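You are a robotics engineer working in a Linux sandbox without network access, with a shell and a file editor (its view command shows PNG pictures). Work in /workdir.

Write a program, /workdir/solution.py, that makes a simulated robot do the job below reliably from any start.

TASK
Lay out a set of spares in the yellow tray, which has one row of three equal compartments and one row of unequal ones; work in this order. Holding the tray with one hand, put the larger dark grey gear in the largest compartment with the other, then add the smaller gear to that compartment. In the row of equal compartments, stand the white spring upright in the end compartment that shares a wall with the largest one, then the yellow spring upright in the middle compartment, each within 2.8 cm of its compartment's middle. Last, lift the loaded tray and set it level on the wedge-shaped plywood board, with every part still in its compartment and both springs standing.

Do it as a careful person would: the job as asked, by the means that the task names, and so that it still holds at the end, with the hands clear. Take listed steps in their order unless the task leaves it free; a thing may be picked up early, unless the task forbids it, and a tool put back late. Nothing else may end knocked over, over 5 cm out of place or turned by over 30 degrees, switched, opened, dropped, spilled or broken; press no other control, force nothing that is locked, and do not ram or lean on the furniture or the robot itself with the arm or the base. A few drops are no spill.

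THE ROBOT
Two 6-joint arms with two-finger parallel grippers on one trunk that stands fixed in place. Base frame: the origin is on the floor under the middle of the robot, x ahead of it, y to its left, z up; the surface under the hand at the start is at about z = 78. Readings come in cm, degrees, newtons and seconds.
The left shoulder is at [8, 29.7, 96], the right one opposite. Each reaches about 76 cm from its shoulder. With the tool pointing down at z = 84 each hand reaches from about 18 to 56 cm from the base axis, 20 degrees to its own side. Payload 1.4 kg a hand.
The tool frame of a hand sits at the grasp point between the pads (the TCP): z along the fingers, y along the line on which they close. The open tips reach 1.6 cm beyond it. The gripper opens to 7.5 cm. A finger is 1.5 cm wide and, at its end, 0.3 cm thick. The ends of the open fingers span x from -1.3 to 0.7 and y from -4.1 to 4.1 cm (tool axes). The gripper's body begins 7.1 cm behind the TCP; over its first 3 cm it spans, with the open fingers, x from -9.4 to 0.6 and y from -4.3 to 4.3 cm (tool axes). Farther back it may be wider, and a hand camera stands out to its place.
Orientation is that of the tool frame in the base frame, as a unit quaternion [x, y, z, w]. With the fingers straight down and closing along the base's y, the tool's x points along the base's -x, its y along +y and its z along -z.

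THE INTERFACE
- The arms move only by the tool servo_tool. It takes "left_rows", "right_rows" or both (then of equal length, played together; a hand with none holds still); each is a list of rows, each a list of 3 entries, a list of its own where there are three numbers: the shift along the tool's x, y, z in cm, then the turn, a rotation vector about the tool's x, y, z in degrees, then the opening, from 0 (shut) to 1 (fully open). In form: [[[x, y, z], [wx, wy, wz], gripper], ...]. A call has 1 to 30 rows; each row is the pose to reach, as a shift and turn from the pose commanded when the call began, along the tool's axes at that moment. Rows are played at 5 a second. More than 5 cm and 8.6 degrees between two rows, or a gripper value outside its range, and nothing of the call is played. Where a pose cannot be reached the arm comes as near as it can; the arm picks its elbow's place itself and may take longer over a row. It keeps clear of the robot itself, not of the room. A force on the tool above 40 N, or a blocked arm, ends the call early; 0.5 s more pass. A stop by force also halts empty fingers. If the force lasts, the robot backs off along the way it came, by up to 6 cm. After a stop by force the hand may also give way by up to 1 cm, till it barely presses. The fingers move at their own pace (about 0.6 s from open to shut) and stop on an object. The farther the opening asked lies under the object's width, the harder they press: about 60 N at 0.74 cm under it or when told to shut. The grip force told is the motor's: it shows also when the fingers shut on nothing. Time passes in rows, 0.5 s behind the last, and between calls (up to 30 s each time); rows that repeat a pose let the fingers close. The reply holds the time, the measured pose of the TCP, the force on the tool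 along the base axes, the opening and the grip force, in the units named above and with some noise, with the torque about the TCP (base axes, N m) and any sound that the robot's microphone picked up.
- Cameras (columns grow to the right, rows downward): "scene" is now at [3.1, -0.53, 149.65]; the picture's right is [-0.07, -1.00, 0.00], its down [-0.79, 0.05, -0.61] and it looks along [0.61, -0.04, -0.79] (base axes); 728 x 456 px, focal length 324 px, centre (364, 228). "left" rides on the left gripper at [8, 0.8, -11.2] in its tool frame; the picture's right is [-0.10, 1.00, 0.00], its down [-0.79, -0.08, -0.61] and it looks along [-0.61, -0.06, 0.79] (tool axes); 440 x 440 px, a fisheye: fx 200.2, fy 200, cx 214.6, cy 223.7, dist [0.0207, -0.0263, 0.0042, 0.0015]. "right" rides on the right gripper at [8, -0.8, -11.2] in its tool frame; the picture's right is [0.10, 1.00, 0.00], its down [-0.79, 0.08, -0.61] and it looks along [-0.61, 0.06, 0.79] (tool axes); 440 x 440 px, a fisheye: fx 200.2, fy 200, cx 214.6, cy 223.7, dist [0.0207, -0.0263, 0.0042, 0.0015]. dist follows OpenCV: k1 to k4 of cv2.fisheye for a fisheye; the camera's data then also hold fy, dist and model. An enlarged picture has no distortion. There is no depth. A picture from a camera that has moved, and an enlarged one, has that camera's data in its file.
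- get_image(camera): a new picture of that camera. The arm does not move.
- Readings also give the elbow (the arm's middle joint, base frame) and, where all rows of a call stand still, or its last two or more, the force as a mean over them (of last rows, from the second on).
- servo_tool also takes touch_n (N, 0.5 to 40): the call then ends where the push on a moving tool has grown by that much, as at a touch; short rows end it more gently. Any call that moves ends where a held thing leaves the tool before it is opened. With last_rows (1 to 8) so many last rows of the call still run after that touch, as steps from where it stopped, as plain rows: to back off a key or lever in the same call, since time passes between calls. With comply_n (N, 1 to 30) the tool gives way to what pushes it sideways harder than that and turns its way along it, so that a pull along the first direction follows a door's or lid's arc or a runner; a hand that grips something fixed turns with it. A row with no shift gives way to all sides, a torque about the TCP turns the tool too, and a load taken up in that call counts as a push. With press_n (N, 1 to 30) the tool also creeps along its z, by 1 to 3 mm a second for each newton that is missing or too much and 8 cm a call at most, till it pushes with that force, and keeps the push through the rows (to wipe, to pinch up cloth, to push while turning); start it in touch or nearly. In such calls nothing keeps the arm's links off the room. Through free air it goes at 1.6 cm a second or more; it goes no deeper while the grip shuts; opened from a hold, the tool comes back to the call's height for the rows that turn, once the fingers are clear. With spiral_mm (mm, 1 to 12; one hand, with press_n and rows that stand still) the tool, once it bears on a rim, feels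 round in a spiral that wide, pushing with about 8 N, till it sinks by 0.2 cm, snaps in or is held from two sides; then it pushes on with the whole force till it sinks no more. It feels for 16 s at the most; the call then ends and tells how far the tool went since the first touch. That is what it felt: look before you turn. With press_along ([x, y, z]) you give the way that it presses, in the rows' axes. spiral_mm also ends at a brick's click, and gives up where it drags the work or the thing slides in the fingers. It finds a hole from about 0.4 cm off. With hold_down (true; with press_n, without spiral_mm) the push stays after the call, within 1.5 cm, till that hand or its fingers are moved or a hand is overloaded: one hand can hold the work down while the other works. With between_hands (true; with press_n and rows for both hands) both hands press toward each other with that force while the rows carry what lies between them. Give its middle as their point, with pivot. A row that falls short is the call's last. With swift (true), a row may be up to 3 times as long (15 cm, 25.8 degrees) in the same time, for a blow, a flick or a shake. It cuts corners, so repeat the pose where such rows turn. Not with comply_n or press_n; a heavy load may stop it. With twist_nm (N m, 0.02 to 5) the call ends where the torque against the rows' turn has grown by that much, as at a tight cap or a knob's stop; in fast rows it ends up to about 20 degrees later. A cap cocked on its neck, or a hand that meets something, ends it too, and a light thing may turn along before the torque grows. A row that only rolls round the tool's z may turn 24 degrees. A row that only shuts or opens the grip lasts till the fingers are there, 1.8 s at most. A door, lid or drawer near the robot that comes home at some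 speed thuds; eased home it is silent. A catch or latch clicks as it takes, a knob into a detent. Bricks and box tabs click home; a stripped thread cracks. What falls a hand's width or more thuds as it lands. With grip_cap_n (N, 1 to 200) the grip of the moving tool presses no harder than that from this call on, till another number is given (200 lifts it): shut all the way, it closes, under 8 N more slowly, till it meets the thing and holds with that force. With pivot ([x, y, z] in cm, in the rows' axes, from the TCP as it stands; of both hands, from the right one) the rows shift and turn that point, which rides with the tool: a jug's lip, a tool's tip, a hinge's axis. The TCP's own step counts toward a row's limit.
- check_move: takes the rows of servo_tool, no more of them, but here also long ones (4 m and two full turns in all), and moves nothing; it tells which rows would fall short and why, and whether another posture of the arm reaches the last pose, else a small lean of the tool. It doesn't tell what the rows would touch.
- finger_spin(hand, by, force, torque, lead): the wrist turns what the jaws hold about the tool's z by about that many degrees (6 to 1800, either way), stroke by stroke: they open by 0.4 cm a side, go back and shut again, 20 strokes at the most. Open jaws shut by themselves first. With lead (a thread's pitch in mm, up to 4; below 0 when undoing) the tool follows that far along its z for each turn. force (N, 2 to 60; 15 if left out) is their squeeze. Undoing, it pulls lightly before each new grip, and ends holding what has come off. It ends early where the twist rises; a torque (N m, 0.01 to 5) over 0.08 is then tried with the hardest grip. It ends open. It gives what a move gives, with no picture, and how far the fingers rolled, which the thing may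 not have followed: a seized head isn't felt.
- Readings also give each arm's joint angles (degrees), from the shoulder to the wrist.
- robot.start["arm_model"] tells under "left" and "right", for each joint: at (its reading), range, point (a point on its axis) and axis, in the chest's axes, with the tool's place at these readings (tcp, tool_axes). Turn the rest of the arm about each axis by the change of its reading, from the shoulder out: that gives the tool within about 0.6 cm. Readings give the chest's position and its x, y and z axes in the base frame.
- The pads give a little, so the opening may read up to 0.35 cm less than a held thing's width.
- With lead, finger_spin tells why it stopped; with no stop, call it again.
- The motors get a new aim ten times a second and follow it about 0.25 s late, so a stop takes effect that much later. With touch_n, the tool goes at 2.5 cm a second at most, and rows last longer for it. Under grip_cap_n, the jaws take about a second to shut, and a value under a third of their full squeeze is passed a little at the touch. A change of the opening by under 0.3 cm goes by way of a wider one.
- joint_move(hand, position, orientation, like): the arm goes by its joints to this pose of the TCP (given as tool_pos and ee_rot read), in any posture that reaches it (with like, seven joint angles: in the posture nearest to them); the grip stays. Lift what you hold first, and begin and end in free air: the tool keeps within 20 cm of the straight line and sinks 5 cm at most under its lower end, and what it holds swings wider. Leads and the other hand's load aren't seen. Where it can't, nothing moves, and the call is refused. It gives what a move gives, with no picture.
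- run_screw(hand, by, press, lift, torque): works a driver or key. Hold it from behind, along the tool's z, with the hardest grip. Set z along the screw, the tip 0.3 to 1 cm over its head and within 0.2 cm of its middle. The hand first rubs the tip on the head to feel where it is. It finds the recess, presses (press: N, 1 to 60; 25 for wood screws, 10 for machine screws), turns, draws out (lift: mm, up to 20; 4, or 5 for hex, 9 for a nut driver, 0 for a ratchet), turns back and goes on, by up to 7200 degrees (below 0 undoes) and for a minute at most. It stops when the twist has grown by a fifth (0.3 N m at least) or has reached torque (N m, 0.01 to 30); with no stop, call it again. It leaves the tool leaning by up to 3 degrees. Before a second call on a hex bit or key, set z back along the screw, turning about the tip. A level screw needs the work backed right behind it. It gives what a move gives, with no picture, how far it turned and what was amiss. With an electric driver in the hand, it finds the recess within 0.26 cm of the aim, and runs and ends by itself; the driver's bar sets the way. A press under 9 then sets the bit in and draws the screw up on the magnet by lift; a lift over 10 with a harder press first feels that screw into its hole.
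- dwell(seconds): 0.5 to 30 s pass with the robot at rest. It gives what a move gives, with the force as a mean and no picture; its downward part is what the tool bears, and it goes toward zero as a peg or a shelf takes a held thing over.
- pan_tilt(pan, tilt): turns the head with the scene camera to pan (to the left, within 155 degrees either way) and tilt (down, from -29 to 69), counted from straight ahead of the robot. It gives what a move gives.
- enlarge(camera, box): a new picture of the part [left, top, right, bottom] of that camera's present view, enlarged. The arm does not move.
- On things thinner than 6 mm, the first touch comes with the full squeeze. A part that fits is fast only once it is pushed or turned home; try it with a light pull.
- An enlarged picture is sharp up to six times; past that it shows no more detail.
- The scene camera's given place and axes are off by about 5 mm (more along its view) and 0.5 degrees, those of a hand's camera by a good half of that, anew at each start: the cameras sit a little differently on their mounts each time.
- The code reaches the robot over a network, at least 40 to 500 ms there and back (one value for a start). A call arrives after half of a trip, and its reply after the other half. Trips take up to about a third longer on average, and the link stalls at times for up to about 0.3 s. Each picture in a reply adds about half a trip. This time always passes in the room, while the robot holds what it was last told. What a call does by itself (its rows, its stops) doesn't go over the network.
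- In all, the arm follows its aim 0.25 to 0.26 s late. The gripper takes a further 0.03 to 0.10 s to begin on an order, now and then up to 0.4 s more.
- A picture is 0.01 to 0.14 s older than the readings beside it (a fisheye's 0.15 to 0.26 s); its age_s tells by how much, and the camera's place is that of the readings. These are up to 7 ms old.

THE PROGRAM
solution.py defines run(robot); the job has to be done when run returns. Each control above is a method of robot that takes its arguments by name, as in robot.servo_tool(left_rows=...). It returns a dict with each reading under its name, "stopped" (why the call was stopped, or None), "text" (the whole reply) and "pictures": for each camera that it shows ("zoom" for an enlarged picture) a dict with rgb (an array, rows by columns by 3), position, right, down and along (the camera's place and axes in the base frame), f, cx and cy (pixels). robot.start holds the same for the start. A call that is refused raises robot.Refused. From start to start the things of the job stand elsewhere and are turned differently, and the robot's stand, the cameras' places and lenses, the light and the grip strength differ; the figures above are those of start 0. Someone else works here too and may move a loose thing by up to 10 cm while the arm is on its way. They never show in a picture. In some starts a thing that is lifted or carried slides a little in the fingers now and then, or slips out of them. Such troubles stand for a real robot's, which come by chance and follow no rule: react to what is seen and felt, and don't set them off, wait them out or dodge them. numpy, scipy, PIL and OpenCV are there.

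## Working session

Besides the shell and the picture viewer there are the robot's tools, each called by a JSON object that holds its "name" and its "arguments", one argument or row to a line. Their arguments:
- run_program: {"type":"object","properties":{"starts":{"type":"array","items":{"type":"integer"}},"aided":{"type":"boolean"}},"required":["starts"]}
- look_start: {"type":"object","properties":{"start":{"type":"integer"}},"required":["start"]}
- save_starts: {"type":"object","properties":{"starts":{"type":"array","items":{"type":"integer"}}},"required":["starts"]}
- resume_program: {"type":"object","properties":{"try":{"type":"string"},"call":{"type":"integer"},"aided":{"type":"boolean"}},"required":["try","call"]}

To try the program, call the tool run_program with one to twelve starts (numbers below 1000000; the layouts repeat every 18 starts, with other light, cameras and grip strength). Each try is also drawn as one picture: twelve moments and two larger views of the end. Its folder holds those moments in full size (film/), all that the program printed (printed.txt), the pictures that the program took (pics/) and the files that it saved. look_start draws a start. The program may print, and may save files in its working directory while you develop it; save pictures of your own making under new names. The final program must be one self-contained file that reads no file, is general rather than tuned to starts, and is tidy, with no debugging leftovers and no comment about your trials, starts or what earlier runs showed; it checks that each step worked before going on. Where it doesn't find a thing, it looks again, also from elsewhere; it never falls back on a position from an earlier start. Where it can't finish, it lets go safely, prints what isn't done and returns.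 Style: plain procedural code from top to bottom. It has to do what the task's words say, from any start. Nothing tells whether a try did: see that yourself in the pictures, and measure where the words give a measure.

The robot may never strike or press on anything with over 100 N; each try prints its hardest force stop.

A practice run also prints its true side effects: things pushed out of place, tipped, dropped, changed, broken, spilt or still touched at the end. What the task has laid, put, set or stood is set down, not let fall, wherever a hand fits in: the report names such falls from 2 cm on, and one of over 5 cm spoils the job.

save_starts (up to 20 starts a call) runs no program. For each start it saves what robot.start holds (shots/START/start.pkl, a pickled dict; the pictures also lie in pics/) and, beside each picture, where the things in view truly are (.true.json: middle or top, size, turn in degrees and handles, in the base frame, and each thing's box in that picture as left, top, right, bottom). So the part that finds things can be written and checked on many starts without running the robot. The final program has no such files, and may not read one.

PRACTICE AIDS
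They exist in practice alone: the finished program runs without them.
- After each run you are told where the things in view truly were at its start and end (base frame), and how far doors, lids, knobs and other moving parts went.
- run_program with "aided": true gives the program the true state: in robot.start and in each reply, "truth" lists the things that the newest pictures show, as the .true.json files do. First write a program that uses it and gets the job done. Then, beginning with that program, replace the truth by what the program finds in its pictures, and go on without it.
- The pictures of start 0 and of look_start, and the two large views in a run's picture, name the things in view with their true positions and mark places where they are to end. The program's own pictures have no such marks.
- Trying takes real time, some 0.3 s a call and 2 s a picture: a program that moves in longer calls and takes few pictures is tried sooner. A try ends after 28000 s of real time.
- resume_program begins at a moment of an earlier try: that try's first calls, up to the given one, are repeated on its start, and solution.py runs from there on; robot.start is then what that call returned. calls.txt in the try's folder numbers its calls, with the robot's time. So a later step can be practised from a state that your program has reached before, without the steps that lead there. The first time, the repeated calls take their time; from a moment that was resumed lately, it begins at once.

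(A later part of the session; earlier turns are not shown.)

View /workdir/runs/023_start53/film.png

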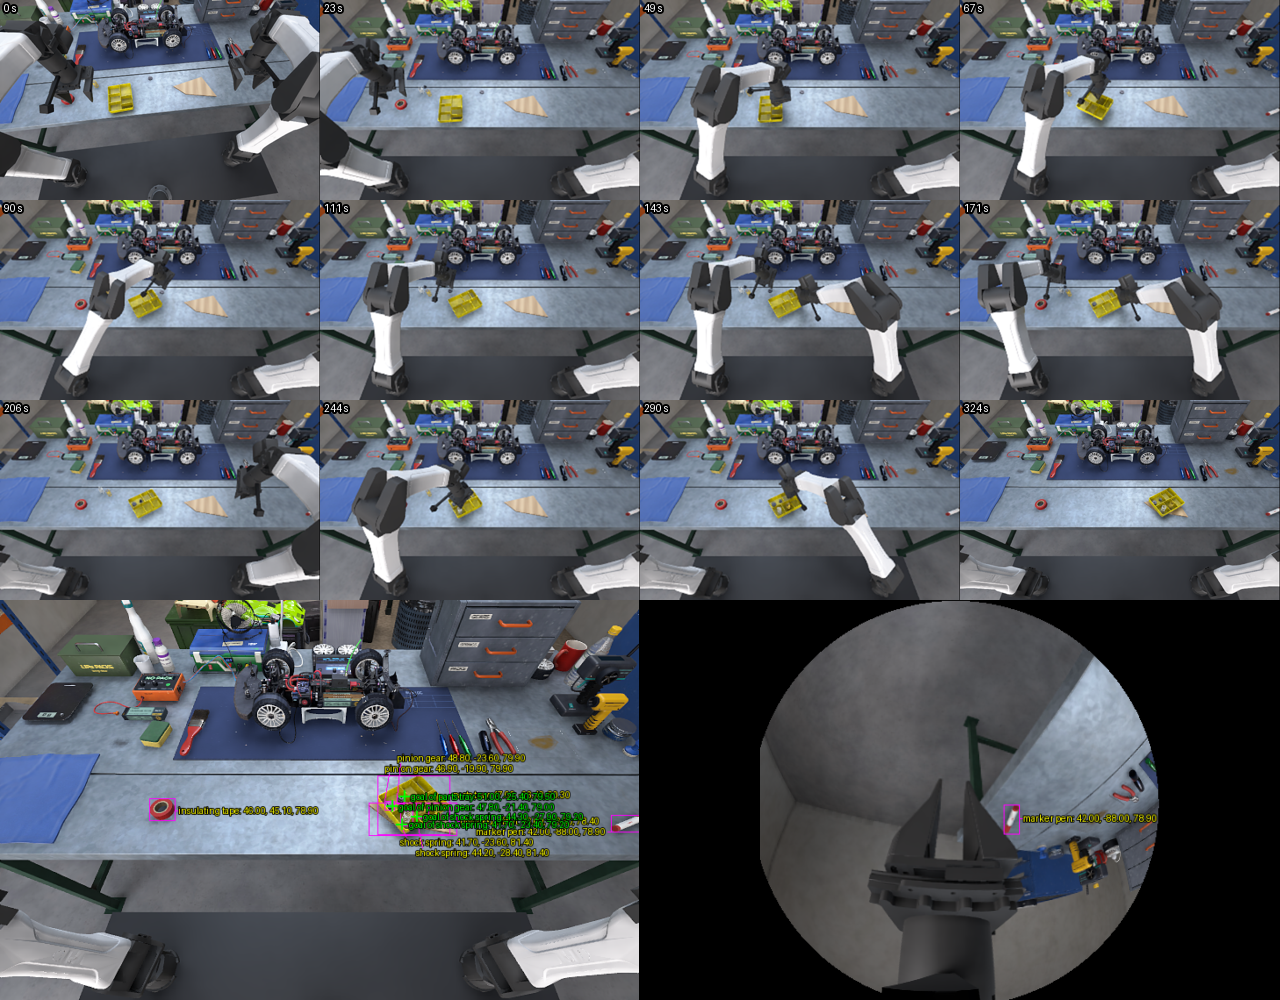

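View /workdir/runs/023_start53/pics/226_zoom.png

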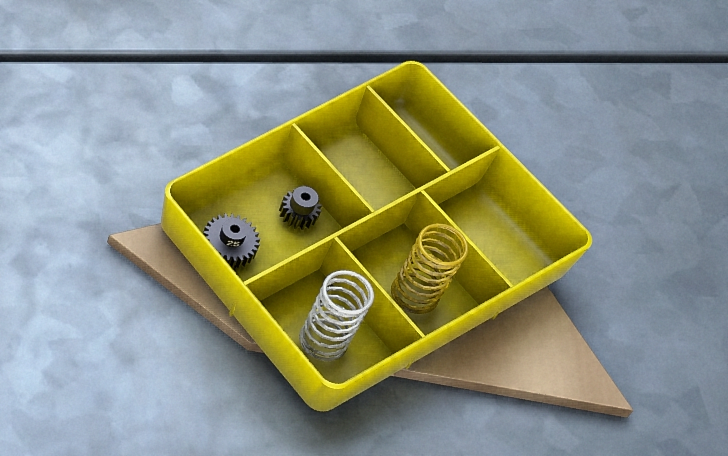

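```bash
cd /workdir && sed -n 1,520p solution.py
```

```text
"""Lay out two gears and two springs in the yellow tray and set the tray on the plywood board.

The head camera maps the bench from above. Each hand camera is matched to the mottled pattern of that map,
which tells where the fingers truly are. Lengths are in cm, angles in degrees, poses are 4 x 4 matrices.
"""
from contextlib import suppress

import cv2
import numpy as np
from scipy import ndimage
from scipy.optimize import least_squares
from scipy.spatial.distance import cdist
from scipy.spatial.transform import Rotation

BENCH = 78.0
SIDE = {"left": 1, "right": -1}
FULL_OPEN, FINGERTIP = 7.5, 1.6
JOINT_LAG = np.array([0.22, 0.55, 0.6, 0.5, 0.25, 0.33])
JOINT_SPEEDS = np.array([28, 13, 20, 28, 28, 28])
LEAST_ELBOW_BEND, EASY_ELBOW_BEND = 27.0, 36.0
ROW_LIMITS = np.array([4.8, 8.3])
HOVER, TRAY_LIFT, TRAVEL_HEIGHT, PARK_HEIGHT = 3.7, 3.3, 10.5, 20.0
PART_GRIP, PINCH_OPENING, LEAST_WALL, LEAST_PART = 20, 2.0, 0.05, 0.5

# The tray's frame: x along its length toward the largest compartment, y toward the equal row, z up from its foot.
TRAY_HALF = np.array([8.0, 6.4])
TRAY_HEIGHT, TRAY_FLOOR, TRAY_CORNER, TRAY_TAPER = 3.1, 0.35, 0.8, 0.25
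CROSS_WALLS = [((2.6, 0), (2.6, 6.3)), ((-2.6, 0), (-2.6, 6.3)), ((0.1, -6.3), (0.1, 0)), ((-4.6, -6.3), (-4.6, 0))]
LONG_WALLS = [((-7.9, y), (7.9, y)) for y in (-6.3, 0, 6.3)]
END_WALLS = [((x, -6.3), (x, 6.3)) for x in (-7.9, 7.9)]
WALLS = np.array(CROSS_WALLS + LONG_WALLS + END_WALLS, float)
CELLS = np.array([((x0, -6.2), (x1, -0.1)) for x0, x1 in ((0.2, 7.8), (-4.5, 0.0), (-7.8, -4.7))]
                 + [((x0, 0.1), (x1, 6.2)) for x0, x1 in ((2.7, 7.8), (-2.5, 2.5), (-7.8, -2.7))])
# Where a wall can be pinched: x, y, the way it runs and how far it leans to the right of that way.
DRAFT = 4.5
PINCH_PLACES = ([(x, 6.15, 180, DRAFT) for x in (-5.1, 0, 5.1)] + [(x, -6.15, 0, DRAFT) for x in (-2.25, 2.6, 5.2)]
                + [(side * 7.75, y, side * 90, DRAFT) for side in (-1, 1) for y in (-3.1, 3.1)]
                + [(x, (y0 + y1) / 2, 90, 0) for (x, y0), (_, y1) in CROSS_WALLS] + [(5.1, 0, 0, 0)])
PINCH_HEIGHT = 1.3
LOADED_MIDDLE = np.array([1.8, -1.0, 0.0])
BOARD_THICKNESS = 0.8
CLUTTER_HEIGHT, SEARCH_DEPTH, FREE_DEPTH = 3.0, 34.0, 41.0
HEAD_TILT, AHEAD, ASIDE = 56, 10, 75
TIP_BOX = [140, 160, 290, 310]
ARM_GAP, TRAY_MOVE_COST, ROUNDS = 1.2, 0.4, 10

# rings: (radius, height over the middle) of the circles that bound a part; cell: its compartment.
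SPRING = dict(radius=1.05, height=4.5, rings=((1.05, -2.25), (1.05, 2.25)))
PARTS = {
    "larger gear": dict(radius=1.33, height=1.5, rings=((1.33, -0.75), (1.33, -0.1), (0.65, 0.75)), cell=CELLS[0]),
    "smaller gear": dict(radius=0.94, height=1.5, rings=((0.94, -0.75), (0.94, -0.1), (0.65, 0.75)), cell=CELLS[0]),
    "white spring": dict(SPRING, cell=CELLS[3]),
    "yellow spring": dict(SPRING, cell=CELLS[4]),
}
GEARS = ("larger gear", "smaller gear")
SPRINGS = ("white spring", "yellow spring")
# How a fallen part may rest: its lean, the range of headings that look different, and how far such a fit is trusted.
GEAR_FALLS = [(120, 360, 0.82), (180, 1, 0.82)]
SPRING_FALLS, AGAINST_A_WALL = [(90, 180, 0.82)], [(32, 360, 0.72), (48, 360, 0.72)]

# A finger in the tool's axes: z, x of its slanted edge, x of its straight edge, thickness.
FINGER = np.array([(1.6, -0.6, 0.6, 0.3), (0.0, -1.6, 0.6, 0.6), (-2.0, -3.4, 0.6, 1.3),
                   (-4.2, -5.4, 0.6, 1.9), (-5.8, -9.4, 0.6, 2.3)])
# Balls (x, y, z, radius) round a hand, in the tool's axes, and round the wrist, in those of the arm's last link.
HAND_BALLS = np.array([(-0.5, 0, -0.5, 2.2), (-2, 0, -4, 3), (-7, 3, -8, 2.7), (-7, -3, -8, 2.7), (-2.3, 2.3, -8, 2.7),
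                       (-2.3, -2.3, -8, 2.7), (-4.4, 0, -12.5, 3.6), (8.6, 0, -12, 2), (3.5, 0, -12, 1.5)])
HAND_CAMERA, HAND_VIEW = np.array([8.0, 0.0, -11.2]), np.array([-0.61, 0.0, 0.79])
WRIST_BALLS = np.array([(0, 0, 0, 4.2), (-5.3, 0, 0, 4.2), (0, 0, -7.4, 5.8), (3.5, 0, -10, 4.6), (9, 0, -14, 4.2)])
FOREARM_BALLS = np.array([(0.25, 4.0), (0.5, 4.0), (0.75, 4.0), (1.0, 4.5)])  # share of the way to the elbow, radius


class Mishap(Exception):
    """A step went wrong; it may work after another look."""


class Unseen(Mishap):
    """Something was not found."""


class Misjudged(Mishap):
    """Seen from nearby, a part lies otherwise than was planned for."""


# ---------------------------------------------------------------- geometry

def turn(vectors):
    shape = np.shape(vectors)
    return Rotation.from_rotvec(np.reshape(vectors, (-1, 3)), degrees=True).as_matrix().reshape(*shape, 3)


def turn_vector(matrix):
    return Rotation.from_matrix(matrix).as_rotvec(degrees=True)


def wrap(angle):
    return (angle + 180) % 360 - 180


def norm(vectors):
    return np.linalg.norm(vectors, axis=-1)


def frame(position, rotation=np.eye(3)):
    pose = np.eye(4)
    pose[:3, :3], pose[:3, 3] = rotation, position
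    return pose


def level_frame(x, y, yaw, z=BENCH):
    c, s = np.cos(np.radians(yaw)), np.sin(np.radians(yaw))
    return np.array([[c, -s, 0, x], [s, c, 0, y], [0, 0, 1, z], [0, 0, 0, 1]])


def yaw_of(pose):
    return np.degrees(np.arctan2(-pose[0, 1], pose[1, 1]))


def apply(pose, points):
    return np.asarray(points) @ pose[:3, :3].T + pose[:3, 3]


def apply_each(poses, points):
    return points @ np.swapaxes(poses[..., :3, :3], -1, -2) + poses[..., None, :3, 3]


def shifted(pose, by):
    return frame(by) @ pose


def raised(pose, by):
    return shifted(pose, [0, 0, by])


def nudge(change, pivot):
    """The rigid motion that turns by change[3:] about the pivot and then shifts by change[:3]."""
    rotation = turn(change[3:])
    return frame(pivot + change[:3] - rotation @ pivot, rotation)


def between(start, end, shares):
    """Poses at these shares of the way from start to end."""
    poses = np.tile(np.eye(4), (len(shares), 1, 1))
    poses[:, :3, :3] = start[:3, :3] @ turn(np.outer(shares, turn_vector(start[:3, :3].T @ end[:3, :3])))
    poses[:, :3, 3] = start[:3, 3] + np.outer(shares, end[:3, 3] - start[:3, 3])
    return poses


def apart(first, second):
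    """The distance and the angle between two poses."""
    return norm(first[:3, 3] - second[:3, 3]), norm(turn_vector(first[:3, :3].T @ second[:3, :3]))


def close_to(first, second, distance, angle):
    return all(np.array(apart(first, second)) < (distance, angle))


def lattice(*axes):
    return np.stack(np.meshgrid(*axes, indexing="ij"), -1).reshape(-1, len(axes))


def span(reach, step):
    count = int(round(reach / step))
    return np.arange(-count, count + 1) * step


def part_points(name, count=24):
    a = np.linspace(0, 2 * np.pi, count, endpoint=False)
    return np.vstack([np.stack([r * np.cos(a), r * np.sin(a), np.full(count, z)], 1) for r, z in PARTS[name]["rings"]])


def finger_corners(width, side, sections=FINGER):
    return np.array([(x, side * (width / 2 + t), z) for z, x0, x1, thick in sections
                     for x in (x0, x1) for t in (0, thick)])


def tray_rim(step):
    """Points round the tray's foot, counterclockwise, with their outward normals."""
    corners = (TRAY_HALF - TRAY_CORNER) * [(1, -1), (1, 1), (-1, 1), (-1, -1), (1, -1)]
    rim = []
    for i, (first, last) in enumerate(zip(corners, corners[1:])):
        rim += [(*point, i) for point in np.linspace(first, last, int(norm(last - first) / step) + 1)]
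        rim += [(*last, i + bend) for bend in np.linspace(0, 1, int(1 / step) + 3)[1:-1]]
    x, y, angles = np.transpose(rim) * [[1], [1], [np.pi / 2]]
    normals = np.stack([np.cos(angles), np.sin(angles), 0 * x], 1)
    return np.stack([x, y, 0 * x], 1) + TRAY_CORNER * normals, normals


def tray_points():
    return np.vstack([tray_rim(1.5)[0], lattice(span(6, 2), span(4, 2), [0])])


def outside_tray(tray, points):
    """How far points lie outside the tray's footprint; below zero inside."""
    over = abs(apply(np.linalg.inv(tray), points)[..., :2]) - (TRAY_HALF - TRAY_CORNER)
    return norm(np.maximum(over, 0)) + np.minimum(over.max(-1), 0) - TRAY_CORNER


def wall_room(bodies):
    """How far bodies, given as points in the tray's frame, keep from its walls; below zero if they cross one."""
    flat = bodies[..., None, :2]
    in_cells = np.minimum(flat - CELLS[:, 0], CELLS[:, 1] - flat).min(-1)
    beside = np.concatenate([in_cells, outside_tray(np.eye(4), bodies)[..., None]], -1)
    return np.maximum(beside, bodies[..., 2:] - TRAY_HEIGHT).min(-2).max(-1)


def outside_board(corners, points):
    """How far points lie outside the board's outline; below zero inside."""
    sides = np.roll(corners, -1, 0) - corners
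    normals = sides[:, ::-1] * [1, -1] / norm(sides)[:, None]
    normals *= np.sign(((corners - corners.mean(0)) * normals).sum(1, keepdims=True))
    return (points[..., :2] @ normals.T - (corners * normals).sum(1)).max(-1)


def board_middle(corners):
    """The middle of the board where it is widest."""
    first, last = corners[list(np.unravel_index(cdist(corners, corners).argmax(), (len(corners),) * 2))]
    across = corners @ ((last - first)[::-1] * [1, -1])
    return (corners[across.argmin()] + corners[across.argmax()]) / 2


# ---------------------------------------------------------------- pictures

def picture_from(reply, key):
    """A picture with its camera's pose and a mask of the pixels that nothing hides."""
    picture = dict(reply["pictures"][key])
    axes = Rotation.from_matrix(np.array([picture["right"], picture["down"], picture["along"]]).T)
    picture["pose"] = frame(picture["position"], axes.as_matrix())
    picture["clear"] = np.ones(picture["rgb"].shape[:2], np.uint8)
    return picture


def reposed(picture, motion):
    return dict(picture, pose=motion @ picture["pose"])


def project(picture, points):
    """The pixels at which points show."""
    seen = (points - picture["pose"][:3, 3]) @ picture["pose"][:3, :3]
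    if picture.get("model") == "fisheye":
        off = np.hypot(seen[..., 0], seen[..., 1]) + 1e-9
        angle = np.arctan2(off, seen[..., 2])
        scale = angle * np.polyval(np.r_[picture["dist"][::-1], 1], np.minimum(angle, 1.3) ** 2) / off
    else:
        scale = 1 / np.maximum(seen[..., 2], 0.1)
    focal = np.array([picture["f"], picture.get("fy", picture["f"])])
    return seen[..., :2] * scale[..., None] * focal + [picture["cx"] - 0.5, picture["cy"] - 0.5]


def sample(image, pixels):
    pixels = pixels.astype(np.float32)
    return cv2.remap(image, pixels[..., 0], pixels[..., 1], cv2.INTER_LINEAR)


def pixels_per_cm(picture, point):
    ray = point - picture["pose"][:3, 3]
    return picture["f"] / max(norm(ray) if picture.get("model") == "fisheye" else ray @ picture["pose"][:3, 2], 5)


def best_picture(pictures, point):
    """The picture in which the point lies farthest from the border."""
    def margin(picture):
        pixel = project(picture, point)
        return min(pixel.min(), (picture["rgb"].shape[1::-1] - pixel).min())
    return max(pictures, key=margin)


def blur(image, sigma):
    return cv2.GaussianBlur(image.astype(np.float32), (0, 0), sigma)


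def morph(image, operation, size):
    size = int(size) // 2 * 2 + 1
    image = image.astype(np.uint8) if image.dtype == bool else image
    return cv2.morphologyEx(image, operation, cv2.getStructuringElement(cv2.MORPH_ELLIPSE, (size, size)))


def yellowness(rgb):
    rgb = rgb.astype(np.float32)
    return (np.minimum(rgb[..., 0], rgb[..., 1]) - rgb[..., 2]) / (rgb.max(-1) + 12)


def blobs(mask):
    """The connected pieces of a mask, largest first."""
    _, labels, stats, _ = cv2.connectedComponentsWithStats(mask.astype(np.uint8))
    return [labels == i + 1 for i in np.argsort(-stats[1:, cv2.CC_STAT_AREA])[:6]]


def outline(picture, points, count=56):
    """Evenly spread points on the outline that a convex body shows, with their outward normals in the picture."""
    pixels = project(picture, points)
    order = cv2.convexHull(pixels.astype(np.float32), returnPoints=False)[:, 0]
    order = np.r_[order, order[0]]
    sides = np.diff(pixels[order], axis=0)
    ends = np.r_[0, np.cumsum(norm(sides))]
    at = (np.arange(count) + 0.5) / count * ends[-1]
    along = sides[np.searchsorted(ends, at) - 1]
    spread = np.stack([np.interp(at, ends, points[order, k]) for k in range(3)], 1)
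    return spread, along[:, ::-1] * [1, -1] / norm(along)[:, None]


def outline_scores(picture, layers, pixels, normals, gap, bridge=1):
    """For each row of pixels on an outline, the share of it across which one of the layers falls off outward.

    Breaks in the outline, as between teeth or coils, are bridged over so many points.
    """
    inner, outer = pixels - gap * normals, pixels + gap * normals
    within, without = (ndimage.maximum_filter1d([sample(layer, side) for layer in layers], bridge, mode="wrap")
                       for side in (inner, outer))
    shown = sample(picture["clear"], inner) * sample(picture["clear"], outer)
    return (np.tanh((within - without).max(0)) * shown).sum(1) / np.maximum(shown.sum(1), 0.4 * len(normals))


# ---------------------------------------------------------------- the bench from above

MAP_SCALE = 6
MAP_X, MAP_Y = np.arange(24, 82, 1 / MAP_SCALE), np.arange(-76, 76, 1 / MAP_SCALE)
MAP = lattice(MAP_X, MAP_Y, [BENCH]).reshape(len(MAP_X), len(MAP_Y), 3)


def from_above(picture, grid):
    """The picture laid on a level grid of points, and where it covers them."""
    size = grid.shape[1::-1]
    pixels = cv2.resize(project(picture, grid).astype(np.float32), None, fx=2, fy=2)
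    rgb = cv2.resize(sample(picture["rgb"], pixels).astype(np.float32), size, interpolation=cv2.INTER_AREA)
    return rgb, cv2.resize(sample(picture["clear"].astype(np.float32), pixels), size) > 0.999


def mosaic(pictures, height=0.0):
    """The pictures laid on the map at a height over the bench, and where they cover it."""
    rgb, covered = np.zeros(MAP.shape, np.float32), np.zeros(MAP.shape[:2], bool)
    for picture in pictures:
        part, shown = from_above(picture, MAP + [0, 0, height])
        rgb[shown] = part[shown]
        covered |= shown
    return rgb, covered


def on_map(layer, points):
    rows = np.clip(((points[..., 0] - MAP_X[0]) * MAP_SCALE + 0.5).astype(int), 0, len(MAP_X) - 1)
    columns = np.clip(((points[..., 1] - MAP_Y[0]) * MAP_SCALE + 0.5).astype(int), 0, len(MAP_Y) - 1)
    return layer[rows, columns]


def distance_from(mask):
    """Each map cell's distance from the mask; below zero inside it."""
    return (ndimage.distance_transform_edt(~mask) - ndimage.distance_transform_edt(mask)) / MAP_SCALE


def mottle(rgb, shown):
    """The faint pattern of the bench top, evened out, and where it shows."""
    light = np.log(rgb.mean(-1) + 8)
    calm = morph(blur(light, 0.8), cv2.MORPH_GRADIENT, 3) < 0.14
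    mask = morph(shown & calm & (yellowness(rgb) < 0.1) & (rgb.mean(-1) > 35), cv2.MORPH_ERODE, 5).astype(np.float32)

    def mean(image, sigma):
        return blur(image * mask, sigma) / (blur(mask, sigma) + 1e-5)

    pattern = mean(light, 0.8) - mean(light, 2.5)
    pattern -= mean(pattern, 2.5)
    pattern /= np.sqrt(mean(pattern ** 2, 4) + 1e-6)
    return np.clip(pattern, -2, 2) * mask, mask


def bench_layout(rgb, covered):
    """The x of the bench's front edge, and the map cells that show something other than its bare top."""
    light = np.log(blur(rgb.mean(-1), 0.7) + 8)
    middle = abs(MAP_Y) < 45
    usable = morph(covered, cv2.MORPH_ERODE, 9)[:, middle]
    rise = np.median((np.roll(light, -2, 0) - np.roll(light, 2, 0))[:, middle] * usable, 1)
    level = np.median(light[:, middle], 1)
    lasting = np.minimum(rise, np.roll(level, -6) - np.roll(level, 6)) * (MAP_X < 52)
    steps = np.flatnonzero((lasting > min(0.08, 0.5 * lasting.max())) & (rise == ndimage.maximum_filter1d(rise, 7)))
    edge = MAP_X[steps[-1]] if len(steps) else MAP_X[0]
    top = covered & (MAP[..., 0] > edge + 0.5)
    near = top & (MAP[..., 0] < edge + 25)
    tint = rgb / (rgb.mean(-1, keepdims=True) + 8)
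    odd = (norm(tint - np.median(tint[near], 0)) > 0.22) | (light < np.median(light[near]) - 0.7)
    far = odd & top & (MAP[..., 0] > edge + 34)
    if far.any():  # the flat mat is not in the way
        mat = (norm(tint - np.median(tint[far], 0)) < 0.25) & (abs(light - np.median(light[far])) < 0.6)
        odd &= ~(mat & (MAP[..., 0] > edge + 31))
    return edge, morph(ndimage.binary_fill_holes(morph(odd & top, cv2.MORPH_OPEN, 5)), cv2.MORPH_OPEN, 7) > 0


def wood_and_bench(rgb, where):
    """Which of the cells show plywood, and which bare bench."""
    tint = rgb / (rgb.mean(-1, keepdims=True) + 8)
    grey = where & (yellowness(rgb) < 0.05)
    tint -= np.median(tint[grey], 0) if grey.any() else 0
    warm, red = tint[..., 0] - tint[..., 2], tint[..., 0] - tint[..., 1]
    wood = (warm > 0.25) & (red > 0.27 * warm) & (red < 0.72 * warm) & (yellowness(rgb) < 0.4)
    return where & wood, where & (norm(tint) < 0.08)


def find_board(pictures):
    """The corners of the plywood board, or None."""
    wood, _ = wood_and_bench(*mosaic(pictures, BOARD_THICKNESS))
    for blob in blobs(morph(wood, cv2.MORPH_OPEN, 5)):
        hull = cv2.convexHull(MAP[blob][:, :2].astype(np.float32))
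        area = blob.sum() / MAP_SCALE ** 2
        if 160 < area < 260 and area > 0.9 * cv2.contourArea(hull):
            return cv2.approxPolyDP(hull, 0.25, True)[:, 0].astype(float)
    return None


def refit_board(pictures, corners):
    """The corners of the partly hidden board: as they were, unless wood now shows beside them."""
    rgb, shown = mosaic(pictures, BOARD_THICKNESS)
    outside = outside_board(corners, MAP)
    wood, bare = wood_and_bench(rgb, shown & (outside < 12) & (rgb.mean(-1) > 60))
    wood = morph(wood, cv2.MORPH_OPEN, 7) > 0
    if (wood & (outside > 0.8)).sum() < 5 * MAP_SCALE ** 2:
        return corners
    evidence = np.float32(wood - 0.5 * bare)
    axis = span(16, 1 / MAP_SCALE)
    best = evidence[outside < 0].sum() + 5 * MAP_SCALE ** 2, corners
    for yaw in range(0, 360, 4):
        shape = (corners - corners.mean(0)) @ turn([0, 0, yaw])[:2, :2]
        stencil = np.float32(outside_board(shape, lattice(axis, axis)) < 0).reshape(len(axis), -1)
        scores = cv2.filter2D(evidence, -1, stencil, borderType=cv2.BORDER_CONSTANT)
        best = max(best, (scores.max(), shape + MAP.reshape(-1, 3)[scores.argmax(), :2]), key=lambda fit: fit[0])
    return best[1]


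# ---------------------------------------------------------------- the tray

def tray_outline(eye):
    """Points on the tray's outline as seen from an eye, and the way it runs there, all in the tray's frame."""
    rim, normals = tray_rim(0.4)
    foot, top = rim - TRAY_TAPER * normals + [0, 0, 0.15], rim + [0, 0, TRAY_HEIGHT - 0.15]
    facing = ((eye - top) * (normals - [0, 0, TRAY_TAPER / TRAY_HEIGHT])).sum(1) > 0.08 * norm(eye - top)
    points, ways = [np.where(facing[:, None], foot, top)], [np.cross([0, 0, 1], normals)]
    for up in (-1, 1):
        for i in np.flatnonzero(np.roll(facing, up) & ~facing):
            points.append(np.linspace(foot[i], top[i], 12)[1:-1])
            ways.append(np.tile([0, 0, up], (10, 1)))
    return np.vstack(points), np.vstack(ways)


def tray_edges(picture, tray, reach):
    """Points of the tray's outline, the pixels within reach where the yellow really ends, and the normals there."""
    points, ways = tray_outline(apply(np.linalg.inv(tray), picture["pose"][:3, 3]))
    pixels = project(picture, apply(tray, points))
    along = project(picture, apply(tray, points + 0.05 * ways)) - pixels
    across = along[:, ::-1] * [-1, 1] / (norm(along)[:, None] + 1e-9)
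    steps = span(reach * pixels_per_cm(picture, tray[:3, 3]) + 3, 0.5)
    strips = pixels[:, None] + steps[:, None] * across[:, None]
    rgb = sample(blur(picture["rgb"], 0.7), strips)
    chroma = rgb[..., :2].mean(-1) - rgb[..., 2]
    fall = chroma[:, 4:-8] - chroma[:, 8:-4]
    inside, outside = rgb[:, :-12], rgb[:, 12:]
    plain = (yellowness(inside) > 0.3) & (yellowness(outside) < np.minimum(0.33, yellowness(inside) - 0.2))
    sharp = fall > 0.42 * (chroma[:, :-12] - chroma[:, 12:])  # a wall seen edge-on mirrors the bench and fades into it
    fall = fall * (plain & sharp & (outside.max(-1) > 45) & (sample(picture["clear"], strips)[:, 12:] > 0))
    weight = np.maximum(fall - 0.6 * fall.max(1, keepdims=True), 0)
    weight *= abs(np.arange(fall.shape[1]) - fall.argmax(1)[:, None]) < 5
    found = fall.max(1) > 10
    offset = (weight * steps[6:-6]).sum(1) / (weight.sum(1) + 1e-9)
    return points[found], (pixels + offset[:, None] * across)[found], across[found]


def softened(misses, scale):
    """Misses whose squares grow only slowly beyond the scale, so that outliers do little harm."""
    return np.sign(misses) * scale * np.sqrt(np.log1p((misses / scale) ** 2))


def fit_tray(picture, guess, slack=(5, 5, 0, 0, 0, 20), reaches=(1.5, 0.7, 0.35, 0.25)):
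    """Shift and turn the tray, by about as much as the slack allows, till it fits; also gives the share that does."""
    def posed(trial):
        return nudge(trial * slack, guess[:3, 3]) @ guess

    def misses(trial):
        return ((project(picture, apply(posed(trial), points)) - pixels) * across).sum(1) / scale

    scale, change = pixels_per_cm(picture, guess[:3, 3]), np.zeros(6)
    for reach in reaches:
        points, pixels, across = tray_edges(picture, posed(change), reach)
        if len(points) < 12:
            return guess, 0.0
        change = least_squares(lambda trial: np.r_[softened(misses(trial), reach / 4), 0.12 * trial], change).x
    return posed(change), (abs(misses(change)) < 0.1).sum() / len(tray_rim(0.4)[0])


def cross_wall_contrast(picture, tray):
    """How clearly the bright top edges of the cross walls show where this pose of the tray puts them."""
    light, total = np.log(blur(picture["rgb"][..., 1], 0.6) + 8), 0.0
    for (x, y0), (_, y1) in CROSS_WALLS:
        points = lattice(x + span(0.5, 0.05), np.linspace(y0 + 0.8, y1 - 0.8, 16), [TRAY_HEIGHT - 0.1])
        profile = np.median(sample(light, project(picture, apply(tray, points)).reshape(-1, 16, 2)), 1)
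        total += (profile[4:-4] - np.maximum(profile[:-8], profile[8:])).max()
    return total


def find_tray(pictures):
    """The rough pose of the tray, or None."""
    rgb, _ = mosaic(pictures, TRAY_HEIGHT / 2)
    mask = morph(morph(yellowness(rgb) > 0.4, cv2.MORPH_CLOSE, 3), cv2.MORPH_OPEN, 2.6 * MAP_SCALE)
    for blob in blobs(mask):
        if blob.sum() / MAP_SCALE ** 2 < 90:
            break
        (x, y), _, yaw = cv2.minAreaRect(MAP[blob][:, :2].astype(np.float32))
        picture = best_picture(pictures, np.array([x, y, BENCH]))
        fits = [fit_tray(picture, level_frame(x, y, yaw + by), (5, 5, 1.5, 0, 0, 20), (2.5, 1.2, 0.6, 0.25))
                for by in (0, 90)]
        tray, share = max(fits, key=lambda fit: fit[1] - abs(fit[0][2, 3] - BENCH) / 30)
        if share > 0.35:
            return max((tray, tray @ level_frame(0, 0, 180, 0)), key=lambda pose: cross_wall_contrast(picture, pose))
    return None


def standing_tray(picture, tray, board):
    """The exact pose of the tray: on the bench, on the board, or aslant over the board's edge."""
    tray = level_frame(*tray[:2, 3], yaw_of(tray))
    if outside_board(board, apply(tray, tray_points())).min() > 0:
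        return fit_tray(picture, tray)[0]
    if outside_board(board, tray[:3, 3]) < -2:
        return fit_tray(picture, raised(tray, BOARD_THICKNESS))[0]
    return fit_tray(picture, raised(tray, BOARD_THICKNESS / 2), (5, 5, 0.1, 3, 3, 20))[0]
```

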